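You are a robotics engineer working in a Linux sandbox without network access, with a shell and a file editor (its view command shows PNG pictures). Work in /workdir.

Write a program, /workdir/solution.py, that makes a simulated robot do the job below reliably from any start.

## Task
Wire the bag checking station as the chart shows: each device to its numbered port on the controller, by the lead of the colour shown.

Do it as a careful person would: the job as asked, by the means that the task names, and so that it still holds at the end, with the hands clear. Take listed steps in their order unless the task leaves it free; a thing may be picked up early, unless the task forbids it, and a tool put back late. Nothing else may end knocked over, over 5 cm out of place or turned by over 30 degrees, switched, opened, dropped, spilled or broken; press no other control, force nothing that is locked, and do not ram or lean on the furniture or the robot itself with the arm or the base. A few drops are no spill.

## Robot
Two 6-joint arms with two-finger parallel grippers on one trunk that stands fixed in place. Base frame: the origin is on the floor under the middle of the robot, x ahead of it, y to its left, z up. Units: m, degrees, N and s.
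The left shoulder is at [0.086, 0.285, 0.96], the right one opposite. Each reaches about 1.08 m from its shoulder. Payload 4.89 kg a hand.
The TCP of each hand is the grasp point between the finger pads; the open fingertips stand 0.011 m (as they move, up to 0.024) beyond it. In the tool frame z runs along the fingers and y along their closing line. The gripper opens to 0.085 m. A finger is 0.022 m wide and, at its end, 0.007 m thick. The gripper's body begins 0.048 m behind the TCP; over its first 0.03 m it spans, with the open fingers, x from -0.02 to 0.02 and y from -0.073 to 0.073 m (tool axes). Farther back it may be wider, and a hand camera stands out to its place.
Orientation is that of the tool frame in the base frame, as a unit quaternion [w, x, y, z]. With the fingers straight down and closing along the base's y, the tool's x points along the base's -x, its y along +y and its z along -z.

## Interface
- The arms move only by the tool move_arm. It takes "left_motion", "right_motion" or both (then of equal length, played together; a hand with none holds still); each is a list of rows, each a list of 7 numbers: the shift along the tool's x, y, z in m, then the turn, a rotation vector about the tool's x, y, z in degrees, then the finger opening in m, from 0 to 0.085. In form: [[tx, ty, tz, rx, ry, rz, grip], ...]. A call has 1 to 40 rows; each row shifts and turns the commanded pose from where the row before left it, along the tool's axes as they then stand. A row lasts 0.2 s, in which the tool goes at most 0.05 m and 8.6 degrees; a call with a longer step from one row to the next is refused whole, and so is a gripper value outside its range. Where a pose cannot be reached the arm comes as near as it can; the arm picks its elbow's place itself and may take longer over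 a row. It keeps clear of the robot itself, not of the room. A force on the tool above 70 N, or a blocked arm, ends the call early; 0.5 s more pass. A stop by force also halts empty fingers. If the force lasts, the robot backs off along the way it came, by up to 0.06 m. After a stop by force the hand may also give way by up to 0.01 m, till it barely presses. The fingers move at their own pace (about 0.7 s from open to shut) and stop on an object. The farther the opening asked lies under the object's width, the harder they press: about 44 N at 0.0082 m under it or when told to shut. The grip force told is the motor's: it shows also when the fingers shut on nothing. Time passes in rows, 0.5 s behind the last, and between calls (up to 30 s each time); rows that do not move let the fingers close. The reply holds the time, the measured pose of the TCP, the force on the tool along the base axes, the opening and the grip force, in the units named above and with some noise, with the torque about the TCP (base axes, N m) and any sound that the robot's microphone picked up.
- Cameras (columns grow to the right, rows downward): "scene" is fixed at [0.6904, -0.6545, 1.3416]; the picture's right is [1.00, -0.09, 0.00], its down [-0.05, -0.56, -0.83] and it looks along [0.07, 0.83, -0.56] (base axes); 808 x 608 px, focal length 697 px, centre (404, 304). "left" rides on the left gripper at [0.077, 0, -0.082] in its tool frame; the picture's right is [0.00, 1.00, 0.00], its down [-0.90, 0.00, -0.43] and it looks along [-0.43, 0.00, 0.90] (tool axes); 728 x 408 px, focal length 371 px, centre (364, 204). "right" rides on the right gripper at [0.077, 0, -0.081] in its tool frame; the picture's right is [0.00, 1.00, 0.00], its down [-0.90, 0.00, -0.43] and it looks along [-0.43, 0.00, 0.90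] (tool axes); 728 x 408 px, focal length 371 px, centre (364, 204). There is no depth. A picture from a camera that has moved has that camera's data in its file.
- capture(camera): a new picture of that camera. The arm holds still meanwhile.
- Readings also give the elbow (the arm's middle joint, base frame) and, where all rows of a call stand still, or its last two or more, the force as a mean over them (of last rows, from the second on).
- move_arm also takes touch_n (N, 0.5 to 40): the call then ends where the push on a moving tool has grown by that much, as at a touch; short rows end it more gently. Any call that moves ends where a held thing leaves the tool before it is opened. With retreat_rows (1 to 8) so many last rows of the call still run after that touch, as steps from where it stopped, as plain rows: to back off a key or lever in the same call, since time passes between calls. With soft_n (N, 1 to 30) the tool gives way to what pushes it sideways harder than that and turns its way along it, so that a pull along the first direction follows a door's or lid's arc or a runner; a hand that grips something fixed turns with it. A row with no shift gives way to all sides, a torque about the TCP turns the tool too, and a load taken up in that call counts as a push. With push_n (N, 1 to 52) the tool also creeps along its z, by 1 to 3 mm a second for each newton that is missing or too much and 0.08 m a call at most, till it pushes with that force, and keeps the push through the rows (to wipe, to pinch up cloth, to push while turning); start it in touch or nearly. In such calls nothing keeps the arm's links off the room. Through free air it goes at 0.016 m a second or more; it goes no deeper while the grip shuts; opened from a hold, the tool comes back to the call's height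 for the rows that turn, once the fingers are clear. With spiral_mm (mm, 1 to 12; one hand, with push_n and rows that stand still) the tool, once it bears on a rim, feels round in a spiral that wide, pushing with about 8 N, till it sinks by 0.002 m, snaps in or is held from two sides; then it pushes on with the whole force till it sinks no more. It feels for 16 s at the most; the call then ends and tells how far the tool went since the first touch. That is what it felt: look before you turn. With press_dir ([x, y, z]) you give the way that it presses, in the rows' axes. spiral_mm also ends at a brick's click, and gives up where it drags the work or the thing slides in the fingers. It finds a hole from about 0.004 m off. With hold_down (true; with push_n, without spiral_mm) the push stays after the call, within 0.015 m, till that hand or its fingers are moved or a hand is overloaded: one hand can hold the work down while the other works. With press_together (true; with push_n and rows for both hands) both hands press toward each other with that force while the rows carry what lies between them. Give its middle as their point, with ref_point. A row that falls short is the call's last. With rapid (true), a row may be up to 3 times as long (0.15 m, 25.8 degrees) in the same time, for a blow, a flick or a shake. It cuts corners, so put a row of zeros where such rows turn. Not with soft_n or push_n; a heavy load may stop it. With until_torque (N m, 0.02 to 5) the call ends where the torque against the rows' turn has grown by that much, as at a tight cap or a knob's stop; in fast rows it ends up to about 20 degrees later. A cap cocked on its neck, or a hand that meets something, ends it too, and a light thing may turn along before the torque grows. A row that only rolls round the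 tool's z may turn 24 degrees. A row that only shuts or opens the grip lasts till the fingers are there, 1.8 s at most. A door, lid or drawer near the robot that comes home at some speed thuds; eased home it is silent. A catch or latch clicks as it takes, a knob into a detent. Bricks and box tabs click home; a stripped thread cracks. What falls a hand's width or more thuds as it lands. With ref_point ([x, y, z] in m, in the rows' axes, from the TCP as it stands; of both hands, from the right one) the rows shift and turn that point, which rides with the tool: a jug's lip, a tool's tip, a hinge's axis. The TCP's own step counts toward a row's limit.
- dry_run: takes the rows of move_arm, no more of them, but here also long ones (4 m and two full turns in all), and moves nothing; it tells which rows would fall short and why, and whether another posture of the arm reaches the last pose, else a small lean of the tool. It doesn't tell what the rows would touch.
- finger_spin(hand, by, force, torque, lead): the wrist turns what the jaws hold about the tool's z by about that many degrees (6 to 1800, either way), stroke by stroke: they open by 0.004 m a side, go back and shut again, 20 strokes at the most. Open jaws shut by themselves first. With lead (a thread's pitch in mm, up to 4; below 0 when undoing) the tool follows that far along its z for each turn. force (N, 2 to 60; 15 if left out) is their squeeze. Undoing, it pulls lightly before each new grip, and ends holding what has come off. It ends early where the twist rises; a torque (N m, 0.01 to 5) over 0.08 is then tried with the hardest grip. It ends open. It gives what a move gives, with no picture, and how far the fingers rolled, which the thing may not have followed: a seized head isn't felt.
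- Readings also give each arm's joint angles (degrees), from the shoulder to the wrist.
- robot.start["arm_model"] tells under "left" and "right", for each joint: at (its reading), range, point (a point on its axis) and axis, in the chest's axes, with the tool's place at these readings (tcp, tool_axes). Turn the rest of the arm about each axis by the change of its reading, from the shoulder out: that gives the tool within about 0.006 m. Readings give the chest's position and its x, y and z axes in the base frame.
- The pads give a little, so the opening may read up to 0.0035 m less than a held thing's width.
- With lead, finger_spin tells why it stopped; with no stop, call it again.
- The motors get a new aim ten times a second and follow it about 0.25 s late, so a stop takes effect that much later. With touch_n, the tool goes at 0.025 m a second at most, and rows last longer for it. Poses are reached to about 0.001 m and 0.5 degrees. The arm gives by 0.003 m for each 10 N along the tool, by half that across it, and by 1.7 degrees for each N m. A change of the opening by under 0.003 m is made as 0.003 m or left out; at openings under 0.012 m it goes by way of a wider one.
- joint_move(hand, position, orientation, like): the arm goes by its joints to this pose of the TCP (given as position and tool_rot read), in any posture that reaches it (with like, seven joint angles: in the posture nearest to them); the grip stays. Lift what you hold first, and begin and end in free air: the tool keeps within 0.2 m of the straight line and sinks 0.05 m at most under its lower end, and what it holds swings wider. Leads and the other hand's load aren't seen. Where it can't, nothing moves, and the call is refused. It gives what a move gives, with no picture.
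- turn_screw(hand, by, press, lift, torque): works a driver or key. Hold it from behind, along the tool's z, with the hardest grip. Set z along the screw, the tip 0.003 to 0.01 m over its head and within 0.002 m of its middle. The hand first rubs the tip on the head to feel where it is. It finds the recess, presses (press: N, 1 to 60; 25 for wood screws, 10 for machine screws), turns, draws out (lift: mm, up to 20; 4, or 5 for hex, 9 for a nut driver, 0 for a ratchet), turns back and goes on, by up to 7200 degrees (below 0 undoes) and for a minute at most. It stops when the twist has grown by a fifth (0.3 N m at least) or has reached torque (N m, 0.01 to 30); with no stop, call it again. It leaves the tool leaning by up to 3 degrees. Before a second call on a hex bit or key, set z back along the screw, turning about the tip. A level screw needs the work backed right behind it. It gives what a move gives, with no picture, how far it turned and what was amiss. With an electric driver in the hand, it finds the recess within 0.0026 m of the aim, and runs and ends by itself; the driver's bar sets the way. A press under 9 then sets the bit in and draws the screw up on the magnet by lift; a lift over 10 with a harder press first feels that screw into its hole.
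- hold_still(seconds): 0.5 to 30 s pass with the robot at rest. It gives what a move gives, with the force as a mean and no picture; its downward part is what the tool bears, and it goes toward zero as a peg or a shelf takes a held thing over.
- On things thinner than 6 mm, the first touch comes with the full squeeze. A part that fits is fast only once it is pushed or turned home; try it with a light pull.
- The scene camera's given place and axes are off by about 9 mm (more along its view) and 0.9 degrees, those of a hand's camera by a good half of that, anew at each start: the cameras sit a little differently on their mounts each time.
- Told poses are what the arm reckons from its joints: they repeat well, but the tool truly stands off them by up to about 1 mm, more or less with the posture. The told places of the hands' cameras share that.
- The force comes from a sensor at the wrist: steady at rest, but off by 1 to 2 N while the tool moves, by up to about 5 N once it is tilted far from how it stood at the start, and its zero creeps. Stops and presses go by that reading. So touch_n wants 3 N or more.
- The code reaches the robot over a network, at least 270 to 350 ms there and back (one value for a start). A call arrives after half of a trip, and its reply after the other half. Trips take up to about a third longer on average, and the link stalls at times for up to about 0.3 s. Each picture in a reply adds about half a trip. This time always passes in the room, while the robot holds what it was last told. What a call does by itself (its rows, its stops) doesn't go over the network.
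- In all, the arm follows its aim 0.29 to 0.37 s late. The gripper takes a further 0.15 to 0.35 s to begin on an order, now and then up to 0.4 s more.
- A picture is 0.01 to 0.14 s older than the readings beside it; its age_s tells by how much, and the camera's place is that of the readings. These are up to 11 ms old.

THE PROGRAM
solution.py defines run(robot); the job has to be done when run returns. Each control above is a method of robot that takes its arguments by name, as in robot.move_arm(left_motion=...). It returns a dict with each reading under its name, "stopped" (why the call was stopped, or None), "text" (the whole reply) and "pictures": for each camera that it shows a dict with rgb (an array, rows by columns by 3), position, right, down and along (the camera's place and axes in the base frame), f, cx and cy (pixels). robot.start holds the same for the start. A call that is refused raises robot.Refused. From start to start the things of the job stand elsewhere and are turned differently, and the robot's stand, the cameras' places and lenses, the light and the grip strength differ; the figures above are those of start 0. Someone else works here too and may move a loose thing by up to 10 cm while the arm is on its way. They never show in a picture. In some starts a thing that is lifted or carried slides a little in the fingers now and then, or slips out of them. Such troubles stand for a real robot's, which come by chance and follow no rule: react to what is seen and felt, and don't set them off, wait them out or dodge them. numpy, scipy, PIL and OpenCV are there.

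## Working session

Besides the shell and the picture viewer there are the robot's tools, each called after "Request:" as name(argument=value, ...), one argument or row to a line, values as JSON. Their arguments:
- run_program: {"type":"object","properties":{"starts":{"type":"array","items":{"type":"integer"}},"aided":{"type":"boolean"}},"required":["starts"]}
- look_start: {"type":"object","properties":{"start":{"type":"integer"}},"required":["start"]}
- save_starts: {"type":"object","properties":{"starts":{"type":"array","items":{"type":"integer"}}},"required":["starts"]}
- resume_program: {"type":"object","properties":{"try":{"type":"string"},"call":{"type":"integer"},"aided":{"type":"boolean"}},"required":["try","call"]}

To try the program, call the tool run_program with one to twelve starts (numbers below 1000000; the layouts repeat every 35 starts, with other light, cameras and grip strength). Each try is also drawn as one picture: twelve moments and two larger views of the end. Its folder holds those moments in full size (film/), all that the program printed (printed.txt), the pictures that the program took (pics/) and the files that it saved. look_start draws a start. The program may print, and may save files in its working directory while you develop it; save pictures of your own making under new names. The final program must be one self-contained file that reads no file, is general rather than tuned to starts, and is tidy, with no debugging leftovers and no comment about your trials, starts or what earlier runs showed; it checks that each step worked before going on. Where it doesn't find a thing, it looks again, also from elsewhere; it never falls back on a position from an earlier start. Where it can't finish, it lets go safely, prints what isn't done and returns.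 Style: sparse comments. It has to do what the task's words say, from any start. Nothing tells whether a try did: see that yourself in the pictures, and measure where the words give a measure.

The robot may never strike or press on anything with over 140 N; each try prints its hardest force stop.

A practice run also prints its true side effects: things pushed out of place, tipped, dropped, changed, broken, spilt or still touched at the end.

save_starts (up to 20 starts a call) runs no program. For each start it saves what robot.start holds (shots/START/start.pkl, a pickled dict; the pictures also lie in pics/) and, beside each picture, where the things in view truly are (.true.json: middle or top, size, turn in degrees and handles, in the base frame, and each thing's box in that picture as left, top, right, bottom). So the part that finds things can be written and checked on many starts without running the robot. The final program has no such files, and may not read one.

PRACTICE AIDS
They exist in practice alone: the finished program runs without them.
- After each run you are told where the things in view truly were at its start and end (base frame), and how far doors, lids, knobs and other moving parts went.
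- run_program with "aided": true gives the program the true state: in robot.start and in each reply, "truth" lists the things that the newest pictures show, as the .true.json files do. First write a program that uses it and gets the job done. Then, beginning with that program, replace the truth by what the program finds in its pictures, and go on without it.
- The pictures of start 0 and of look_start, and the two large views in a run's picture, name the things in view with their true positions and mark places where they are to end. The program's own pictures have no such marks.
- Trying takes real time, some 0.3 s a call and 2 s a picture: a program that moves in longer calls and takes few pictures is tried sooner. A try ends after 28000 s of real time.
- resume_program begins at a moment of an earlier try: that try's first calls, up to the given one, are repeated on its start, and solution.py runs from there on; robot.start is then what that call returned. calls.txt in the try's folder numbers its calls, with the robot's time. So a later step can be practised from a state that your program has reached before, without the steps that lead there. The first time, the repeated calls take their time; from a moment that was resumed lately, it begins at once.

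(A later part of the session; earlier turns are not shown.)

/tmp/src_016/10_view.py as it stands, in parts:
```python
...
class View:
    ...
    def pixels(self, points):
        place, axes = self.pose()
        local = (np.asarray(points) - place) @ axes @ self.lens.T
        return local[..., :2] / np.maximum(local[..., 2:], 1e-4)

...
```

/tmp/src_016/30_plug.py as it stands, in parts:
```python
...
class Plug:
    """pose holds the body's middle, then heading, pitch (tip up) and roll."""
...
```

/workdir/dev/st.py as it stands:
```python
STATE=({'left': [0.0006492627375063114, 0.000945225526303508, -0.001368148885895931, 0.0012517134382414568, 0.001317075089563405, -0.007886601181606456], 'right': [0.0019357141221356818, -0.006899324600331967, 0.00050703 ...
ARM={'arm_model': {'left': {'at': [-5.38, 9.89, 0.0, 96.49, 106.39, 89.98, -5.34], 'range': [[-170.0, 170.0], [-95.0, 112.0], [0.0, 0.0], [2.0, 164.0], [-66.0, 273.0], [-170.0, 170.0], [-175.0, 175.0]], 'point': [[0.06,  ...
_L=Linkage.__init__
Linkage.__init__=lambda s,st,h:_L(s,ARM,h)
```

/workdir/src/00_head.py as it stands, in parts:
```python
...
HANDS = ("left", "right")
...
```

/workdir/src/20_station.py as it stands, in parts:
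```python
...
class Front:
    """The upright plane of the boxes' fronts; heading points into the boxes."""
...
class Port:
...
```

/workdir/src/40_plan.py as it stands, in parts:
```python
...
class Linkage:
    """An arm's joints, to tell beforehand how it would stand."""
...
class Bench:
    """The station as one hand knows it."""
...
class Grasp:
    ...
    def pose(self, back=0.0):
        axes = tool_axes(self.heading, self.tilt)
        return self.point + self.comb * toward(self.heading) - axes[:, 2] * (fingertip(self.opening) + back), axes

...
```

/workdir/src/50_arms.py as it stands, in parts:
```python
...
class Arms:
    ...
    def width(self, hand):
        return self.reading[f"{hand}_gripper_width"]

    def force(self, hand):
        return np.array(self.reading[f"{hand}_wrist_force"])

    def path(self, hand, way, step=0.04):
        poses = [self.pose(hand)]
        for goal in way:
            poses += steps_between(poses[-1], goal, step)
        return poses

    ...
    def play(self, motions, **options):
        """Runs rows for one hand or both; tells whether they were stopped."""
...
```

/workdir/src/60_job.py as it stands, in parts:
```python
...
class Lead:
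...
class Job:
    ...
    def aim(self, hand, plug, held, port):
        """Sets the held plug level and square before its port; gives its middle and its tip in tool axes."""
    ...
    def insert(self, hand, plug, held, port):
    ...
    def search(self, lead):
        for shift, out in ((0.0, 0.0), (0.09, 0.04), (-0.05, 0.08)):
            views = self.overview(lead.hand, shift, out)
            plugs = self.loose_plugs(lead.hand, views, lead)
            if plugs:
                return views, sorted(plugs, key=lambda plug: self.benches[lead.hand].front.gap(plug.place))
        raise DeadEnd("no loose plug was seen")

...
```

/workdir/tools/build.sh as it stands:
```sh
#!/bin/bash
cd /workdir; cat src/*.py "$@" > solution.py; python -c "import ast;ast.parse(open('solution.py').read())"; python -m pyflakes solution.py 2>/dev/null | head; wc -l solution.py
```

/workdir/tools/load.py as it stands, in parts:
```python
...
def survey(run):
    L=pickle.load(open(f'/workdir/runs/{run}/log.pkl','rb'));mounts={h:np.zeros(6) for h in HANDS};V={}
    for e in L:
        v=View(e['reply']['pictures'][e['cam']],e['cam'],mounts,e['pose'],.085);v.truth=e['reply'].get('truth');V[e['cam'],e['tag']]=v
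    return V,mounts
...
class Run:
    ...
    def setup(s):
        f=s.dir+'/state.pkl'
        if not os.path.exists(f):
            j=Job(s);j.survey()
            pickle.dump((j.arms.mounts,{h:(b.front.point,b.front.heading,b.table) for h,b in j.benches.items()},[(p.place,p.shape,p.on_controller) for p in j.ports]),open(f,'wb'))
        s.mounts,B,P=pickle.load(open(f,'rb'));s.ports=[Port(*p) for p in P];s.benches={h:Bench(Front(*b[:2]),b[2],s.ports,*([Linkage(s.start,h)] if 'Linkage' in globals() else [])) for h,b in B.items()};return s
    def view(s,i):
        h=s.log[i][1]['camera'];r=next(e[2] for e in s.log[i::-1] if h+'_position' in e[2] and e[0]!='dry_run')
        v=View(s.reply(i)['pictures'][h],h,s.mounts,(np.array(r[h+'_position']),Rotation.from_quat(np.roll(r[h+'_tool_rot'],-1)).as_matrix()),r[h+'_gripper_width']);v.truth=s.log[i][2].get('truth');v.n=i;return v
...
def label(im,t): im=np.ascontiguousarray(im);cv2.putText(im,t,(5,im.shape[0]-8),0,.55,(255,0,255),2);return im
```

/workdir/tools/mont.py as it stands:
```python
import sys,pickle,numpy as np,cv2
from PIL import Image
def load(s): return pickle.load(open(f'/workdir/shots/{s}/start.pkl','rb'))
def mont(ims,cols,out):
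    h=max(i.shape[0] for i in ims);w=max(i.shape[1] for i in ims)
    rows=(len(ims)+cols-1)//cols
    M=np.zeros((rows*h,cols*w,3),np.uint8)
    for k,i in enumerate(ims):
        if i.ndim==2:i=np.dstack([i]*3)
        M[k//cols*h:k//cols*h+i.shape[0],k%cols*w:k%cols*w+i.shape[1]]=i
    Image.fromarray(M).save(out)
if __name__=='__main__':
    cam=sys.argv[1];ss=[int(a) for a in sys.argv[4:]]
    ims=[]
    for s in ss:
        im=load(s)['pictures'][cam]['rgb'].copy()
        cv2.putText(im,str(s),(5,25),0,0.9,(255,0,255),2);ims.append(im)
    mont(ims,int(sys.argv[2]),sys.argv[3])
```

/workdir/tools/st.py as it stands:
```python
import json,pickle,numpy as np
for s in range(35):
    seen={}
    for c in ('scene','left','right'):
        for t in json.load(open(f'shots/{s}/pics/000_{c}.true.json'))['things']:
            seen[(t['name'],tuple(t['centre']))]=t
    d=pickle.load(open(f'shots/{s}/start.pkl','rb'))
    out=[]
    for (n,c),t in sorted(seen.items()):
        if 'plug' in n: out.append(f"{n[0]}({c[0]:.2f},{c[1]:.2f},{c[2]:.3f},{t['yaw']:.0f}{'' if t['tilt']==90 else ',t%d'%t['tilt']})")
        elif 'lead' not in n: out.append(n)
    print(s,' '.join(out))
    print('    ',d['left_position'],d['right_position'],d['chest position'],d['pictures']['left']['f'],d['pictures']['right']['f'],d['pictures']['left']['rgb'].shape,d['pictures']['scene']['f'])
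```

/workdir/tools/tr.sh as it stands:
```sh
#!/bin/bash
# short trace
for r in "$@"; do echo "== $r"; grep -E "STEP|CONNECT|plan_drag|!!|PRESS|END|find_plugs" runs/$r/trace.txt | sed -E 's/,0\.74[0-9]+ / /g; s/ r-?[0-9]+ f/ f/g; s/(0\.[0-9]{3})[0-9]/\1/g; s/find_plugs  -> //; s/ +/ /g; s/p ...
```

Request:
run_program(
  starts=[41,54,67,49,50,66,39,59,62,55,57,64],
)

```text
start 41: the program ran to its end; ended at 634 s after 309 calls; force stops 0; side effects: none; picture: runs/021_start41/film.png
truly, at the start (base frame, m): blue lead middle [0.776, 0.292, 0.743]; blue plug middle [0.696, 0.18, 0.747], turned 154.0 degrees; blue plug middle [0.739, 0.159, 0.747], turned 154.0 degrees; yellow lead middle [0.598, -0.078, 0.731]; yellow plug middle [0.656, 0.075, 0.747], turned -33.0 degrees; yellow plug middle [0.698, 0.049, 0.747], turned -32.0 degrees; red lead middle [0.86, 0.343, 0.743]; red plug middle [0.827, 0.202, 0.747], turned 144.0 degrees; red plug middle [0.866, 0.174, 0.747], turned 145.0 degrees; green lead middle [0.849, -0.176, 0.743]; green plug middle [0.816, -0.045, 0.747], turned 6.0 degrees; green plug middle [0.864, -0.039, 0.747], turned 6.0 degrees
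truly, at the end (base frame, m): blue lead middle [0.742, 0.258, 0.758]; blue plug middle [0.872, 0.185, 0.778], turned -91.0 degrees; blue plug middle [0.872, 0.315, 0.778], turned -90.0 degrees; yellow lead middle [0.739, -0.051, 0.761]; yellow plug middle [0.87, 0.135, 0.779], turned -88.0 degrees; yellow plug middle [0.871, -0.235, 0.778], turned -89.0 degrees; red lead middle [0.741, 0.254, 0.759]; red plug middle [0.87, 0.085, 0.778], turned -91.0 degrees; red plug middle [0.87, 0.455, 0.778], turned -90.0 degrees; green lead middle [0.742, -0.026, 0.758]; green plug middle [0.872, 0.035, 0.778], turned -90.0 degrees; green plug middle [0.872, -0.095, 0.778], turned -90.0 degrees; cracked wheel middle [0.771, -0.64, 0.824], turned -90.0 degrees
red lead: the fingers did not get the plug
red lead: the fingers did not get the plug

start 54: the program ran to its end; ended at 821 s after 411 calls; force stops 0; side effects: none; picture: runs/021_start54/film.png
truly, at the start (base frame, m): blue lead middle [0.829, 0.317, 0.743]; blue plug middle [0.807, 0.182, 0.747], turned -179.0 degrees; blue plug middle [0.855, 0.182, 0.747], turned -179.0 degrees; yellow lead middle [0.708, -0.06, 0.743]; yellow plug middle [0.649, 0.105, 0.747], turned 17.0 degrees; yellow plug middle [0.695, 0.091, 0.747], turned 19.0 degrees; red lead middle [0.824, 0.461, 0.744]; red plug middle [0.79, 0.309, 0.747], turned 161.0 degrees; red plug middle [0.836, 0.293, 0.747], turned 161.0 degrees; green lead middle [0.775, -0.022, 0.743]; green plug middle [0.748, 0.112, 0.747], turned 2.0 degrees; green plug middle [0.8, 0.113, 0.747], turned -1.0 degrees
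truly, at the end (base frame, m): blue lead middle [0.74, 0.298, 0.756]; blue plug middle [0.872, 0.235, 0.778], turned -89.0 degrees; blue plug middle [0.868, 0.364, 0.777], turned -88.0 degrees; yellow lead middle [0.739, -0.001, 0.759]; yellow plug middle [0.87, 0.185, 0.778], turned -90.0 degrees; yellow plug middle [0.87, -0.185, 0.779], turned -90.0 degrees; red lead middle [0.741, 0.312, 0.758]; red plug middle [0.87, 0.135, 0.778], turned -91.0 degrees; green lead middle [0.742, 0.021, 0.758]; green plug middle [0.872, 0.085, 0.778], turned -90.0 degrees; green plug middle [0.872, -0.045, 0.778], turned -90.0 degrees; cracked wheel middle [0.771, -0.59, 0.824], turned -90.0 degrees
blue lead: no way to take a plug was found
yellow lead: the fingers did not get the plug
blue lead: the fingers came down on something

start 67: the program ran to its end; ended at 652 s after 349 calls; force stops 0; side effects: none; picture: runs/021_start67/film.png
truly, at the start (base frame, m): blue lead middle [0.755, 0.34, 0.743]; blue plug middle [0.719, 0.208, 0.747], turned 175.0 degrees; blue plug middle [0.767, 0.203, 0.747], turned 175.0 degrees; yellow lead middle [0.714, -0.049, 0.743]; yellow plug middle [0.644, 0.101, 0.747], turned 17.0 degrees; yellow plug middle [0.69, 0.115, 0.747], turned 17.0 degrees; red lead middle [0.91, 0.344, 0.813]; red plug middle [0.816, 0.266, 0.748], turned 146.0 degrees; red plug middle [0.857, 0.237, 0.747], turned 145.0 degrees; green lead middle [0.849, -0.104, 0.743]; green plug middle [0.805, 0.022, 0.747], turned 16.0 degrees; green plug middle [0.851, 0.035, 0.747], turned 16.0 degrees; new wheel middle [0.905, -0.365, 0.752], turned -90.0 degrees
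truly, at the end (base frame, m): blue lead middle [0.741, 0.301, 0.76]; blue plug middle [0.872, 0.235, 0.779], turned -90.0 degrees; blue plug middle [0.872, 0.365, 0.778], turned -90.0 degrees; yellow lead middle [0.739, 0.0, 0.758]; yellow plug middle [0.871, 0.185, 0.778], turned -89.0 degrees; yellow plug middle [0.87, -0.185, 0.778], turned -90.0 degrees; red lead middle [0.91, 0.345, 0.812]; red plug middle [0.817, 0.27, 0.748], turned 146.0 degrees; red plug middle [0.857, 0.237, 0.747], turned 145.0 degrees; green lead middle [0.743, 0.023, 0.757]; green plug middle [0.872, 0.085, 0.778], turned -89.0 degrees; green plug middle [0.872, -0.045, 0.778], turned -90.0 degrees; cracked wheel middle [0.771, -0.59, 0.824], turned -90.0 degrees
green lead: there is no room to take the plug
green lead: there is no room to take the plug
red lead: no way to take a plug was found
red lead: no way to take a plug was found
red lead: no way to take a plug was found
red lead: no way to take a plug was found
red lead: no way to take a plug was found
Not done: the red lead

start 49: the program ran to its end; ended at 600 s after 275 calls; force stops 0; side effects: none; picture: runs/021_start49/film.png
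truly, at the start (base frame, m): blue lead middle [0.74, 0.445, 0.743]; blue plug middle [0.661, 0.334, 0.747], turned 155.0 degrees; blue plug middle [0.704, 0.313, 0.747], turned 155.0 degrees; yellow lead middle [0.772, -0.046, 0.743]; yellow plug middle [0.68, 0.094, 0.747], turned 28.0 degrees; yellow plug middle [0.712, 0.102, 0.747], turned 25.0 degrees; red lead middle [0.83, 0.463, 0.743]; red plug middle [0.763, 0.312, 0.747], turned 164.0 degrees; red plug middle [0.81, 0.299, 0.747], turned 164.0 degrees; green lead middle [0.826, -0.031, 0.744]; green plug middle [0.818, 0.105, 0.747], turned -2.0 degrees; green plug middle [0.861, 0.102, 0.747], turned -7.0 degrees
truly, at the end (base frame, m): blue lead middle [0.741, 0.354, 0.759]; blue plug middle [0.871, 0.285, 0.779], turned -90.0 degrees; blue plug middle [0.872, 0.415, 0.778], turned -90.0 degrees; yellow lead middle [0.83, 0.045, 0.763]; yellow plug middle [0.87, 0.235, 0.779], turned -86.0 degrees; yellow plug middle [0.87, -0.135, 0.778], turned -90.0 degrees; red lead middle [0.793, 0.397, 0.762]; red plug middle [0.87, 0.186, 0.778], turned -93.0 degrees; red plug middle [0.87, 0.555, 0.778], turned -90.0 degrees; green lead middle [0.741, 0.068, 0.759]; green plug middle [0.872, 0.135, 0.778], turned -89.0 degrees; green plug middle [0.872, 0.005, 0.778], turned -90.0 degrees; cracked wheel middle [0.771, -0.54, 0.824], turned -90.0 degrees; new wheel middle [0.905, -0.315, 0.752], turned -90.0 degrees

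start 50: the program ran to its end; ended at 649 s after 313 calls; force stops 0; side effects: none; picture: runs/021_start50/film.png
truly, at the start (base frame, m): blue lead middle [0.708, 0.307, 0.745]; blue plug middle [0.664, 0.188, 0.747], turned 179.0 degrees; blue plug middle [0.711, 0.161, 0.747], turned 176.0 degrees; yellow lead middle [0.753, -0.165, 0.743]; yellow plug middle [0.677, -0.018, 0.747], turned 18.0 degrees; yellow plug middle [0.72, -0.003, 0.747], turned 19.0 degrees; red lead middle [0.726, 0.376, 0.743]; red plug middle [0.792, 0.221, 0.747], turned -150.0 degrees; red plug middle [0.807, 0.24, 0.747], turned -159.0 degrees; green lead middle [0.768, -0.014, 0.744]; green plug middle [0.811, 0.122, 0.747], turned -27.0 degrees; green plug middle [0.85, 0.087, 0.747], turned -24.0 degrees
truly, at the end (base frame, m): blue lead middle [0.745, 0.263, 0.762]; blue plug middle [0.872, 0.185, 0.779], turned -90.0 degrees; blue plug middle [0.872, 0.315, 0.778], turned -90.0 degrees; yellow lead middle [0.743, -0.051, 0.756]; yellow plug middle [0.87, 0.135, 0.779], turned -90.0 degrees; yellow plug middle [0.87, -0.235, 0.779], turned -91.0 degrees; red lead middle [0.765, 0.3, 0.757]; red plug middle [0.87, 0.085, 0.778], turned -91.0 degrees; red plug middle [0.871, 0.455, 0.778], turned -90.0 degrees; green lead middle [0.782, -0.098, 0.763]; green plug middle [0.872, 0.035, 0.778], turned -89.0 degrees; green plug middle [0.872, -0.095, 0.778], turned -89.0 degrees
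red lead: the fingers came down on something
red lead: the fingers came down on something

start 66: the program ran to its end; ended at 1768 s after 975 calls; force stops 0; side effects: none; picture: runs/021_start66/film.png
truly, at the start (base frame, m): blue lead middle [0.696, 0.3, 0.743]; blue plug middle [0.681, 0.164, 0.747], turned -176.0 degrees; blue plug middle [0.729, 0.167, 0.747], turned -176.0 degrees; yellow lead middle [0.704, -0.203, 0.744]; yellow plug middle [0.67, -0.045, 0.747], turned 4.0 degrees; yellow plug middle [0.697, -0.037, 0.747], turned 8.0 degrees; red lead middle [0.855, 0.295, 0.743]; red plug middle [0.8, 0.156, 0.747], turned 144.0 degrees; red plug middle [0.839, 0.128, 0.747], turned 144.0 degrees; green lead middle [0.737, -0.094, 0.743]; green plug middle [0.766, 0.04, 0.747], turned -22.0 degrees; green plug middle [0.81, 0.02, 0.747], turned -22.0 degrees
truly, at the end (base frame, m): blue lead middle [0.824, 0.018, 0.758]; blue plug middle [0.713, -0.028, 0.748], turned -80.0 degrees; blue plug middle [0.826, -0.125, 0.747], turned 4.0 degrees; yellow lead middle [0.743, -0.048, 0.753]; yellow plug middle [0.871, 0.134, 0.778], turned -88.0 degrees; yellow plug middle [0.865, -0.235, 0.776], turned -91.0 degrees; red lead middle [0.731, 0.241, 0.748]; red plug middle [0.87, 0.085, 0.778], turned -91.0 degrees; red plug middle [0.845, 0.455, 0.747], turned -59.0 degrees; green lead middle [0.747, -0.043, 0.76]; green plug middle [0.872, 0.035, 0.778], turned -90.0 degrees; green plug middle [0.872, -0.095, 0.778], turned -90.0 degrees; cracked wheel middle [0.771, -0.64, 0.824], turned -90.0 degrees
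blue lead: a move was stopped: stopped in row 3 (left hand): the force on the tool changed by as much as was asked; the commanded pose now lies on the row's line, as far along as the tool got
blue lead: the arm has no room for its way
blue lead: the fingers did not get the cord
blue lead: a move was stopped: stopped in row 4 (left hand): the force on the tool changed by as much as was asked; the commanded pose now lies on the row's line, as far along as the tool got
blue lead: the cord is no longer where it was
blue lead: the cord is no longer where it was
blue lead: the cord is no longer where it was
blue lead: the cord is no longer where it was
red lead: the arm has no room for its way
green lead: the plug did not stay in its port
blue lead: the cord is no longer where it was
blue lead: the fingers did not get the cord
blue lead: the cord is no longer where it was
blue lead: the fingers did not get the cord
blue lead: the cord is no longer where it was
blue lead: the cord is no longer where it was
blue lead: the cord is no longer where it was
blue lead: the cord is no longer where it was
red lead: the arm has no room for its way
blue lead: the cord is no longer where it was
blue lead: the cord is no longer where it was
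blue lead: the cord is no longer where it was
blue lead: the cord is no longer where it was
blue lead: the cord is no longer where it was
blue lead: the cord is no longer where it was
blue lead: the cord is no longer where it was
blue lead: the cord is no longer where it was
red lead: the arm has no room for its way
blue lead: the cord is no longer where it was
blue lead: the cord is no longer where it was
blue lead: the cord is no longer where it was
blue lead: the cord is no longer where it was
blue lead: the cord is no longer where it was
blue lead: the cord is no longer where it was
blue lead: the cord is no longer where it was
blue lead: the cord is no longer where it was
red lead: the arm has no room for its way
blue lead: the cord is no longer where it was
blue lead: the cord is no longer where it was
blue lead: the fingers did not get the cord
blue lead: the cord is no longer where it was
blue lead: no way to take a plug was found
red lead: the arm has no room for its way
Not done: the blue lead

start 39: the program ran to its end; ended at 44 s after 32 calls; force stops 0; side effects: none; picture: runs/021_start39/film.png
truly, at the start (base frame, m): blue lead middle [0.703, 0.305, 0.743]; blue plug middle [0.668, 0.173, 0.747], turned 175.0 degrees; blue plug middle [0.715, 0.169, 0.747], turned 175.0 degrees; yellow lead middle [0.591, -0.116, 0.717]; yellow plug middle [0.634, 0.038, 0.747], turned 154.0 degrees; yellow plug middle [0.677, 0.013, 0.747], turned -33.0 degrees; red lead middle [0.823, 0.284, 0.743]; red plug middle [0.777, 0.126, 0.747], turned 172.0 degrees; red plug middle [0.824, 0.119, 0.747], turned 172.0 degrees; green lead middle [0.813, -0.136, 0.743]; green plug middle [0.778, -0.003, 0.747], turned 5.0 degrees; green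 plug middle [0.826, 0.001, 0.747], turned 5.0 degrees
truly, at the end (base frame, m): blue lead middle [0.703, 0.305, 0.743]; blue plug middle [0.668, 0.173, 0.747], turned 175.0 degrees; blue plug middle [0.715, 0.169, 0.747], turned 175.0 degrees; yellow lead middle [0.591, -0.116, 0.717]; yellow plug middle [0.634, 0.038, 0.747], turned 154.0 degrees; yellow plug middle [0.677, 0.013, 0.747], turned -33.0 degrees; red lead middle [0.823, 0.284, 0.743]; red plug middle [0.777, 0.126, 0.747], turned 172.0 degrees; red plug middle [0.824, 0.119, 0.747], turned 172.0 degrees; green lead middle [0.813, -0.136, 0.743]; green plug middle [0.778, -0.003, 0.747], turned 5.0 degrees; green plug middle [0.826, 0.001, 0.747], turned 5.0 degrees
Stopped: the chart could not be read

start 59: the program ran to its end; ended at 528 s after 248 calls; force stops 0; side effects: none; picture: runs/021_start59/film.png
truly, at the start (base frame, m): blue lead middle [0.635, 0.313, 0.743]; blue plug middle [0.645, 0.177, 0.747], turned -171.0 degrees; blue plug middle [0.69, 0.188, 0.747], turned -161.0 degrees; yellow lead middle [0.586, -0.078, 0.712]; yellow plug middle [0.628, 0.075, 0.747], turned 157.0 degrees; yellow plug middle [0.671, 0.05, 0.747], turned -33.0 degrees; red lead middle [0.732, 0.318, 0.743]; red plug middle [0.77, 0.158, 0.747], turned -157.0 degrees; red plug middle [0.816, 0.175, 0.747], turned -157.0 degrees; green lead middle [0.839, -0.06, 0.743]; green plug middle [0.77, 0.049, 0.747], turned 35.0 degrees; green plug middle [0.809, 0.077, 0.747], turned 35.0 degrees
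truly, at the end (base frame, m): blue lead middle [0.741, 0.253, 0.761]; blue plug middle [0.872, 0.185, 0.778], turned -90.0 degrees; blue plug middle [0.872, 0.315, 0.778], turned -90.0 degrees; yellow lead middle [0.739, -0.052, 0.763]; yellow plug middle [0.87, 0.135, 0.779], turned -87.0 degrees; yellow plug middle [0.869, -0.235, 0.779], turned -80.0 degrees; red lead middle [0.741, 0.27, 0.755]; red plug middle [0.871, 0.085, 0.778], turned -90.0 degrees; red plug middle [0.871, 0.455, 0.778], turned -90.0 degrees; green lead middle [0.744, -0.013, 0.758]; green plug middle [0.872, 0.035, 0.778], turned -90.0 degrees; green plug middle [0.872, -0.095, 0.778], turned -90.0 degrees; cracked wheel middle [0.771, -0.64, 0.824], turned -90.0 degrees

start 62: the program ran to its end; ended at 705 s after 330 calls; force stops 0; side effects: none; picture: runs/021_start62/film.png
truly, at the start (base frame, m): blue lead middle [0.716, 0.302, 0.743]; blue plug middle [0.67, 0.173, 0.747], turned 170.0 degrees; blue plug middle [0.717, 0.165, 0.747], turned 170.0 degrees; yellow lead middle [0.608, -0.147, 0.738]; yellow plug middle [0.645, 0.015, 0.747], turned -23.0 degrees; yellow plug middle [0.689, -0.004, 0.747], turned -23.0 degrees; red lead middle [0.815, 0.342, 0.743]; red plug middle [0.817, 0.177, 0.747], turned -171.0 degrees; red plug middle [0.864, 0.185, 0.747], turned -171.0 degrees; green lead middle [0.849, -0.02, 0.743]; green plug middle [0.811, 0.11, 0.747], turned 10.0 degrees; green plug middle [0.859, 0.118, 0.747], turned 10.0 degrees
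truly, at the end (base frame, m): blue lead middle [0.741, 0.252, 0.761]; blue plug middle [0.872, 0.185, 0.779], turned -90.0 degrees; blue plug middle [0.872, 0.315, 0.778], turned -90.0 degrees; yellow lead middle [0.739, -0.049, 0.758]; yellow plug middle [0.87, 0.135, 0.779], turned 80.0 degrees; yellow plug middle [0.87, -0.235, 0.778], turned -91.0 degrees; red lead middle [0.739, 0.274, 0.756]; red plug middle [0.87, 0.086, 0.778], turned -93.0 degrees; red plug middle [0.871, 0.455, 0.778], turned -89.0 degrees; green lead middle [0.768, -0.09, 0.76]; green plug middle [0.872, 0.034, 0.778], turned -87.0 degrees; green plug middle [0.872, -0.095, 0.778], turned -90.0 degrees; cracked wheel middle [0.771, -0.64, 0.824], turned -90.0 degrees
yellow lead: the arm has no room for its way
yellow lead: the arm has no room for its way
yellow lead: a move was stopped: stopped in row 19 (right hand): the force on the tool changed by as much as was asked; the commanded pose now lies on the row's line, as far along as the tool got

start 55: the program ran to its end; ended at 641 s after 308 calls; force stops 0; side effects: none; picture: runs/021_start55/film.png
truly, at the start (base frame, m): blue lead middle [0.761, 0.28, 0.743]; blue plug middle [0.709, 0.153, 0.747], turned 168.0 degrees; blue plug middle [0.756, 0.143, 0.747], turned 168.0 degrees; yellow lead middle [0.734, -0.109, 0.743]; yellow plug middle [0.649, 0.035, 0.747], turned 25.0 degrees; yellow plug middle [0.695, 0.048, 0.747], turned 14.0 degrees; red lead middle [0.837, 0.357, 0.744]; red plug middle [0.816, 0.198, 0.747], turned 176.0 degrees; red plug middle [0.864, 0.194, 0.747], turned 176.0 degrees; green lead middle [0.826, -0.112, 0.743]; green plug middle [0.772, 0.011, 0.747], turned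 16.0 degrees; green plug middle [0.805, 0.023, 0.747], turned 13.0 degrees
truly, at the end (base frame, m): blue lead middle [0.741, 0.251, 0.759]; blue plug middle [0.872, 0.185, 0.778], turned -90.0 degrees; blue plug middle [0.872, 0.315, 0.778], turned -90.0 degrees; yellow lead middle [0.741, -0.047, 0.76]; yellow plug middle [0.871, 0.135, 0.778], turned -90.0 degrees; yellow plug middle [0.87, -0.235, 0.779], turned -90.0 degrees; red lead middle [0.748, 0.274, 0.762]; red plug middle [0.871, 0.084, 0.778], turned -89.0 degrees; green lead middle [0.755, -0.032, 0.758]; green plug middle [0.872, -0.095, 0.778], turned -90.0 degrees; green plug middle [0.872, 0.035, 0.778], turned -90.0 degrees

start 57: the program ran to its end; ended at 543 s after 251 calls; force stops 0; side effects: none; picture: runs/021_start57/film.png
truly, at the start (base frame, m): blue lead middle [0.673, 0.271, 0.743]; blue plug middle [0.655, 0.136, 0.747], turned -177.0 degrees; blue plug middle [0.703, 0.138, 0.747], turned -177.0 degrees; yellow lead middle [0.654, -0.119, 0.744]; yellow plug middle [0.633, 0.044, 0.747], turned 0.0 degrees; yellow plug middle [0.678, 0.044, 0.747], turned -5.0 degrees; red lead middle [0.857, 0.33, 0.743]; red plug middle [0.819, 0.181, 0.747], turned 157.0 degrees; red plug middle [0.863, 0.162, 0.747], turned 157.0 degrees; green lead middle [0.71, -0.115, 0.743]; green plug middle [0.768, 0.007, 0.747], turned -33.0 degrees; green plug middle [0.807, -0.017, 0.747], turned -35.0 degrees
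truly, at the end (base frame, m): blue lead middle [0.741, 0.252, 0.761]; blue plug middle [0.872, 0.185, 0.778], turned -90.0 degrees; blue plug middle [0.872, 0.315, 0.778], turned -90.0 degrees; yellow lead middle [0.739, -0.05, 0.76]; yellow plug middle [0.87, 0.135, 0.779], turned -89.0 degrees; yellow plug middle [0.869, -0.235, 0.779], turned -90.0 degrees; red lead middle [0.741, 0.264, 0.756]; red plug middle [0.87, 0.085, 0.778], turned -91.0 degrees; red plug middle [0.87, 0.455, 0.778], turned -90.0 degrees; green lead middle [0.742, -0.03, 0.759]; green plug middle [0.872, 0.035, 0.778], turned -90.0 degrees; green plug middle [0.872, -0.095, 0.778], turned -90.0 degrees; cracked wheel middle [0.771, -0.64, 0.824], turned -90.0 degrees

start 64: the program ran to its end; ended at 678 s after 313 calls; force stops 0; side effects: none; picture: runs/021_start64/film.png
truly, at the start (base frame, m): blue lead middle [0.746, 0.319, 0.743]; blue plug middle [0.67, 0.205, 0.747], turned 156.0 degrees; blue plug middle [0.714, 0.186, 0.747], turned 156.0 degrees; yellow lead middle [0.752, -0.107, 0.743]; yellow plug middle [0.675, 0.044, 0.747], turned 26.0 degrees; yellow plug middle [0.719, 0.047, 0.747], turned 13.0 degrees; red lead middle [0.84, 0.395, 0.744]; red plug middle [0.821, 0.238, 0.747], turned 171.0 degrees; red plug middle [0.868, 0.231, 0.747], turned 171.0 degrees; green lead middle [0.807, -0.147, 0.744]; green plug middle [0.792, -0.015, 0.747], turned -7.0 degrees; green plug middle [0.829, -0.01, 0.747], turned 2.0 degrees
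truly, at the end (base frame, m): blue lead middle [0.742, 0.259, 0.759]; blue plug middle [0.872, 0.185, 0.779], turned -90.0 degrees; blue plug middle [0.872, 0.315, 0.778], turned -90.0 degrees; yellow lead middle [0.764, -0.056, 0.764]; yellow plug middle [0.869, 0.135, 0.779], turned -88.0 degrees; yellow plug middle [0.87, -0.235, 0.778], turned -91.0 degrees; red lead middle [0.737, 0.262, 0.759]; red plug middle [0.871, 0.085, 0.778], turned -91.0 degrees; red plug middle [0.871, 0.455, 0.778], turned -89.0 degrees; green lead middle [0.745, -0.024, 0.759]; green plug middle [0.872, 0.034, 0.778], turned -88.0 degrees; green plug middle [0.873, -0.095, 0.778], turned -90.0 degrees
yellow lead: a move was stopped: stopped in row 6 (right hand): the force on the tool changed by as much as was asked; the commanded pose now lies on the row's line, as far along as the tool got
```

```bash
cd /workdir; for s in 41 54 49 50 59 62 55 57 64; do echo -n "$s: "; grep -E "stands_out|PRESS" runs/021_start$s/trace.txt | sed -E 's/.*stands_out (.)\w+ (.).*-> (\S+)/\2\3/; s/.*PRESS.*/PRESS/' | tr -d '\n' | sed 's/0\.00/./g'; echo; done; grep -B2 -A12 -m1 PRESS runs/021_start54/trace.txt | cut -c1-160
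```

```text
41: r.01 b-.03 b.01 y-.08 r-.08 g-.04 g-.02 y-.02 
54: r-.04 b.01 y.02 r-.05 g-.02 g.02 y-.02 PRESSr-.03 b.51 PRESSb.48 PRESSb.47 PRESSb.07 y.01 r-.03 g-.02 g.03 y-.01 
49: PRESSr-.01 b-.01 b.06 y-.09 r.03 g-.01 g.03 y-.01 
50: r-.03 b-.01 b-.03 y-.01 r.04 g-.02 g.02 y-.08 
59: r-.03 b-.03 b-.04 y.01 r-.01 g-.05 g-.07 y.05 
62: r-.09 b-.03 b-.07 y.05 r.04 g.02 g.29 PRESSg.00 y.02 
55: r-.03 b.05 b.01 y-.01 r.17 PRESSr.12 g-.05 g-.00 y.03 
57: r.05 b-.00 b-.06 y-.02 r-.01 g-.04 g-.00 y.09 
64: r-.03 b.03 b-.09 y.03 r-.07 g.03 g.20 PRESSg-.04 y-.05 
339   feel  -> False [0.859  0.3651 0.8019] F[-29.1, -0.1, 2.7]
340   fit_held  -> b(0.8725,0.3627,0.7764 h-1 p-1 r-0 f0.85) 
340 PRESS_HOME left b(0.8476,0.2946,0.7479 h-24 p-5 r3 f0.94) P(0.3635,0.7786)
341   grip left 0.0260 -> None (0.0259, 0.0)
344   grip left 0.0000 -> None (0.0035, 31.7)
345   feel  -> False [0.8305 0.3641 0.7979] F[-13.7, 0.7, 2.0]
346   feel  -> False [0.8314 0.3636 0.7974] F[-18.3, 0.8, 3.2]
347   feel  -> False [0.8339 0.3647 0.7979] F[-22.3, 1.8, 3.0]
348   feel  -> False [0.8349 0.3643 0.7983] F[-27.1, 2.4, 3.5]
349   feel  -> False [0.8354 0.3641 0.7984] F[-34.4, 0.7, 3.8]
350   grip left 0.0158 -> None (0.016, 0.0)
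353   plug_in_port  -> r(0.8727,0.5037,0.7780 h0 p-1 r0 f0.98) 
353   stands_out left r(0.8723,0.5046,0.7781 h-0 p0 r0 f0.00) -> -0.0003 
355   plug_in_port  -> b(0.8671,0.3632,0.7785 h1 p-1 r0 f0.97) 
355   stands_out left b(0.8721,0.3635,0.7786 h-0 p0 r0 f0.00) -> 0.0051 
```

```bash
cd /workdir; ls runs/021_start39/pics | tail -8; python - <<'E'
import sys; sys.path.insert(0,'tools')
from mont import mont
import glob, numpy as np
from PIL import Image
f=sorted(glob.glob('runs/021_start39/pics/*left.png'))[-4:]
mont([np.array(Image.open(x).convert('RGB')) for x in f],2,'view/a.png')
E
```

```text
028_left.json
028_left.png
030_left.json
030_left.png
033_left.json
033_left.png
035_left.json
035_left.png
```

View /workdir/view/a.png

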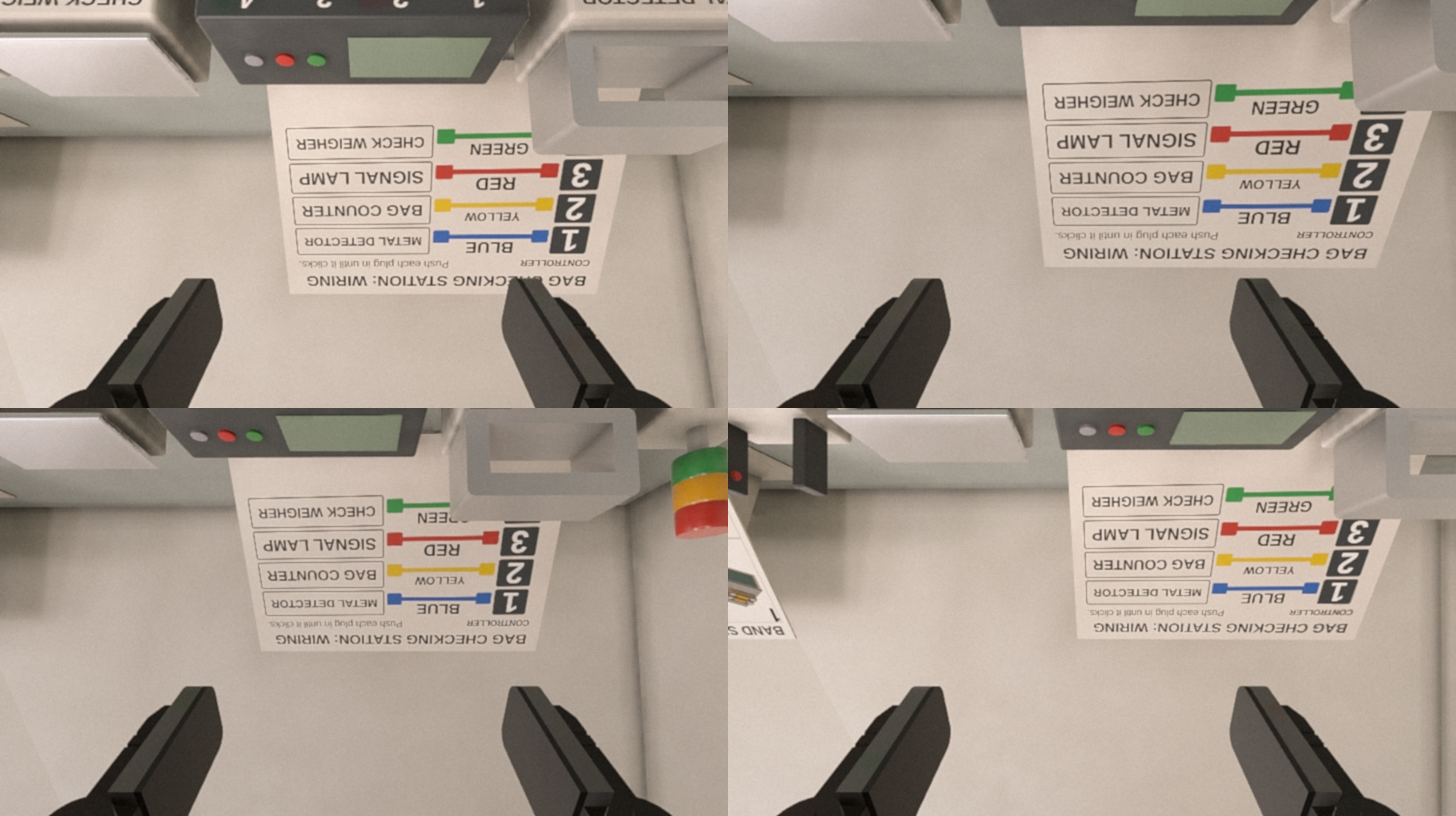

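```bash
cd /workdir; sed -n '/^32[0-9] /,/^340/p' runs/021_start54/trace.txt | cut -c1-200; grep -A11 "PRESS" runs/021_start54/trace.txt | sed -n '13,24p' | cut -c1-140; python - <<'E'
exec(open('/workdir/tools/load.py').read())
R=Run('021_start54').setup()
ks=[k for k in R.files if 322<=k<=372];print(ks)
mont([label(R.view(k).rgb,str(k)) for k in ks if k not in (353,)][-6:],2,'view/a.png')
E
```

```text
325   find_plugs  -> b(0.8476,0.2946,0.7479 h-24 p-5 r3 f0.94) 
325   plan_grasp  -> G(0.846,0.295 h-24 t20 w0.032 m0 c0) 
325 CONNECT left b(0.8476,0.2946,0.7479 h-24 p-5 r3 f0.94) P(0.3636,0.7784)
327   look_again  -> b(0.8471,0.2949,0.7477 h-26 p-1 r0 f1.00) 
327   plan_grasp  -> G(0.845,0.296 h-26 t20 w0.032 m0 c0) 
329   feel  -> True [0.8395 0.2991 0.7668] F[-0.1, 0.3, 1.3]
329   come_down  -> True -0.0001 
331   grip left 0.0000 -> None (0.016, 34.0)
333   fit_held  -> b(0.8470,0.3606,0.7755 h-1 p4 r-0 f0.89) 
333   sight_port  -> [0.8861, 0.3635, 0.7786] 
335   feel  -> False [0.8513 0.3659 0.8026] F[-1.4, -0.9, 0.4]
336   feel  -> False [0.854  0.3655 0.8017] F[-4.5, -2.1, -1.1]
337   feel  -> False [0.8574 0.3654 0.8017] F[-15.6, -1.1, 0.4]
338   feel  -> False [0.8581 0.3653 0.8018] F[-22.6, -0.2, 1.3]
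339   feel  -> False [0.859  0.3651 0.8019] F[-29.1, -0.1, 2.7]
340   fit_held  -> b(0.8725,0.3627,0.7764 h-1 p-1 r-0 f0.85) 
--
356 PRESS_HOME left b(0.8721,0.3635,0.7786 h-0 p0 r0 f0.00) P(0.3635,0.7786)
357   grip left 0.0260 -> None (0.0256, 0.0)
359   grip left 0.0000 -> None (0.0038, 32.0)
360   feel  -> False [0.8295 0.3633 0.7971] F[-12.9, -0.2, 4.6]
361   feel  -> False [0.8311 0.3636 0.7973] F[-18.8, 1.4, 4.2]
362   feel  -> False [0.8326 0.3633 0.7974] F[-23.6, 0.3, 3.8]
363   feel  -> False [0.8339 0.3635 0.7979] F[-28.9, 1.2, 4.1]
364   feel  -> False [0.8352 0.3634 0.7981] F[-35.9, 0.7, 5.5]
365   grip left 0.0165 -> None (0.0166, 0.1)
368   plug_in_port  -> b(0.8673,0.3632,0.7785 h2 p-1 r0 f0.97) 
368   stands_out left b(0.8721,0.3635,0.7786 h-0 p0 r0 f0.00) -> 0.0048 
[323, 325, 327, 333, 340, 353, 355, 368]
```

View /workdir/view/a.png

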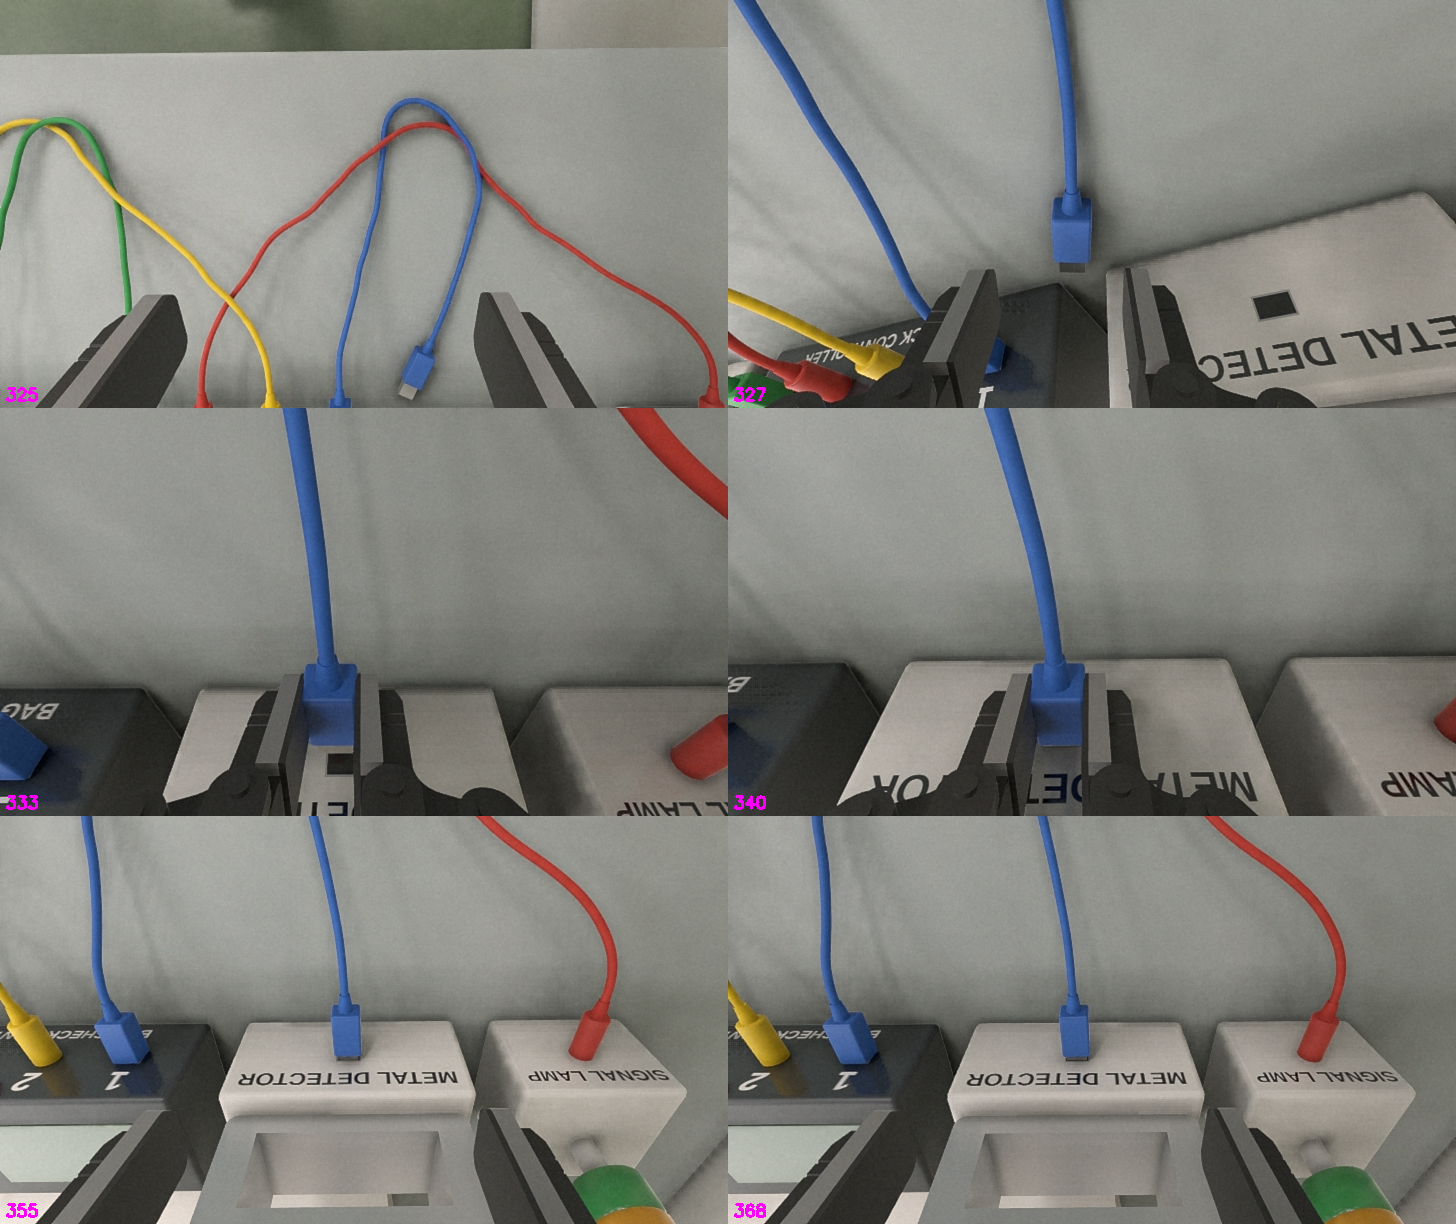

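```bash
cd /workdir; tools/tr.sh 021_start54 | grep -E "b\(|!!|PRESS" | head -30; python - <<'E'
exec(open('/workdir/tools/load.py').read())
import re
ims=[]
for run in ('021_start54','021_start41'):
  R=Run(run).setup()
  for l in open(R.dir+'/trace.txt'):
    m=re.search(r'^\s*(\d+)\s+look_again\s+-> ([bg])\(([-.\d]+),([-.\d]+),([-.\d]+)',l)
    if m:
        v=R.view(int(m[1]));c=v.pixels(np.array([*map(float,m.groups()[2:])])).astype(int)
        ims.append(label(cv2.resize(v.rgb[c[1]-65:c[1]+65,c[0]-45:c[0]+45],None,fx=3,fy=3,interpolation=cv2.INTER_CUBIC),run[-2:]+':'+m[1]))
mont(ims,5,'view/a.png')
E
```

```text
 43 b(0.807,0.182 h-87 p-4 f0.89) b(0.855,0.182 h-86 p-6 f0.89) 
 50 b(0.808,0.181 h-89 p0 f0.90) b(0.855,0.182 h-88 p-3 f0.88) 
 50 CONNECT left b(0.808,0.181 h-89 p0 f0.90) P(0.233,0.778)
 72 b(0.856,0.181 h-88 p-3 f0.86) 
 72 !! step no way to take a plug was found
221 !! pick the fingers did not get the plug
272 b(0.859,0.195 h-29 p-1 f0.78) 
272 D(s0.110 G(0.745,0.262 h-32 t0 w0.016 m0.0 c0.0) swing-15 draw0.09 -> b(0.796,0.259 h-45 p0 f0.00)) 
286 b(0.836,0.250 h-44 p-4 f0.74) 
286 CONNECT left b(0.836,0.250 h-44 p-4 f0.74) P(0.363,0.778)
290 !! pick the fingers came down on something
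297 b(0.847,0.248 h-41 p-3 f0.73) 
297 D(s0.030 G(0.808,0.283 h-37 t0 w0.016 m0.0 c0.0) swing0 draw0.05 -> b(0.809,0.281 h-41 p0 f0.00)) 
311 b(0.862,0.283 h-22 p-3 f0.91) 
311 D(s0.030 G(0.814,0.302 h-20 t0 w0.016 m0.0 c0.0) swing0 draw0.03 -> b(0.834,0.294 h-22 p0 f0.00)) 
325 b(0.847,0.294 h-24 p-5 f0.94) 
325 CONNECT left b(0.847,0.294 h-24 p-5 f0.94) P(0.363,0.778)
340 PRESS_HOME left b(0.847,0.294 h-24 p-5 f0.94) P(0.363,0.778)
356 PRESS_HOME left b(0.872,0.363,0.778 h-0 p0 f0.00) P(0.363,0.778)
369 PRESS_HOME left b(0.872,0.363,0.778 h-0 p0 f0.00) P(0.363,0.778)
383 PRESS_HOME left b(0.872,0.363,0.778 h-0 p0 f0.00) P(0.363,0.778)
```

View /workdir/view/a.png

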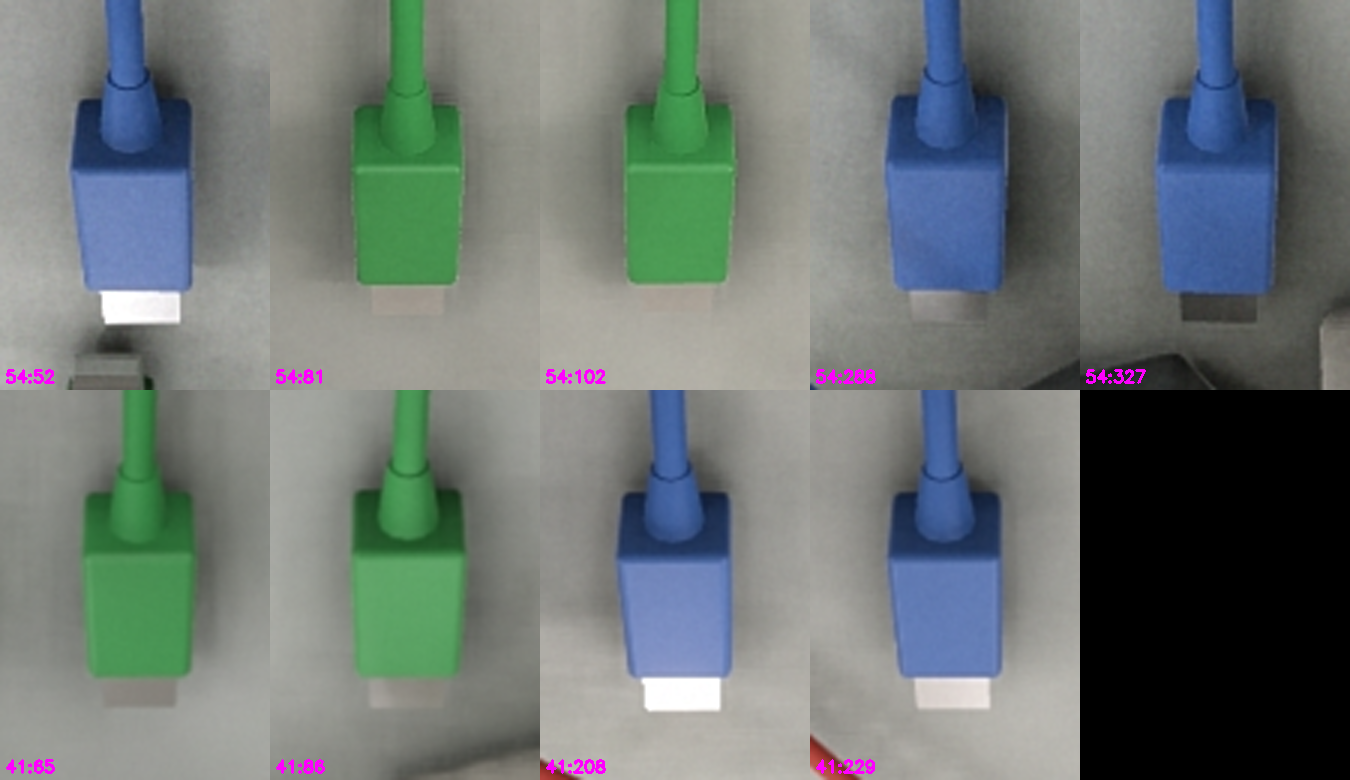

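```bash
cd /workdir; cat > tools/mkst.py <<'E'
import pickle,numpy as np,sys
d='/workdir/runs/'+sys.argv[1]
M,B,P=pickle.load(open(d+'/state.pkl','rb'))
l=lambda x: x.tolist() if isinstance(x,(np.ndarray,np.generic)) else x
s=({h:l(m) for h,m in M.items()},{h:[l(x) for x in b] for h,b in B.items()},[[l(x) for x in p] for p in P])
log=pickle.load(open(d+'/log.pkl','rb'))
open('/workdir/dev/st.py','w').write('\nSTATE='+repr(s)+'\nARM='+repr({k:log[0][2][k] for k in ('arm_model','chest position','chest axes')})+'''
_L=Linkage.__init__
Linkage.__init__=lambda s,st,h:_L(s,ARM,h)
def restore(robot, seated=''):
    job = Job(robot); A = job.arms
    M, B, P = STATE
    A.mounts.update({h: np.array(m) for h, m in M.items()}); job.ports += [Port(np.array(p[0]), *p[1:]) for p in P]
    job.benches = {h: Bench(Front(np.array(b[0]), b[1]), b[2], job.ports, job.linkages[h]) for h, b in B.items()}
    p = job.ports
    job.leads = [Lead('blue', 1, [p[2], p[1]], 'left', []), Lead('yellow', 2, [p[3], p[7]], 'right', []), Lead('red', 3, [p[4], p[0]], 'left', []), Lead('green', 4, [p[5], p[6]], 'right', [])]
    for lead in job.leads:
        for port in lead.ports:
            if str(p.index(port)) in seated: port.seated = lead.colour; port.used = True
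    for h in HANDS: A.openings[h] = 0.0 if A.reading[h + '_gripper_force'] > 10 else min(0.085, A.width(h))
    return job
''')
E
python tools/mkst.py 021_start54
cat > dev/e11.py <<'E'

def run(robot):
    job = restore(robot, '0234567'); A = job.arms; hand = 'left'; X = np.array([1.0, 0, 0])
    x0 = A.pose(hand)[0].copy()
    def step(d, r=(0,0,0)):
        R = A.pose(hand)[1]
        A.play({hand: [np.r_[np.array(d) @ R, np.array(r) @ R, 0].tolist(), [0.0] * 7, [0.0] * 7]})
        print(f"{np.round((A.pose(hand)[0]-x0)*1e3,1)}{A.force(hand)}{A.reading.get('heard') or ''}")
    for d in [-.004] * 3 + [-.003] * 4: step(d * X)
    step(-.012 * X)
    plug = Plug('blue', 'square', np.zeros(6)); held = np.array([-0.003, 0, 0.022])
    held, tip = job.aim(hand, plug, held, job.ports[1]); print(held, tip)
    for d in [.004] * 2 + [.002] * 10: step(d * X)
E
tools/build.sh dev/st.py dev/e11.py dev/hook.py
```

```text
1690 solution.py
```

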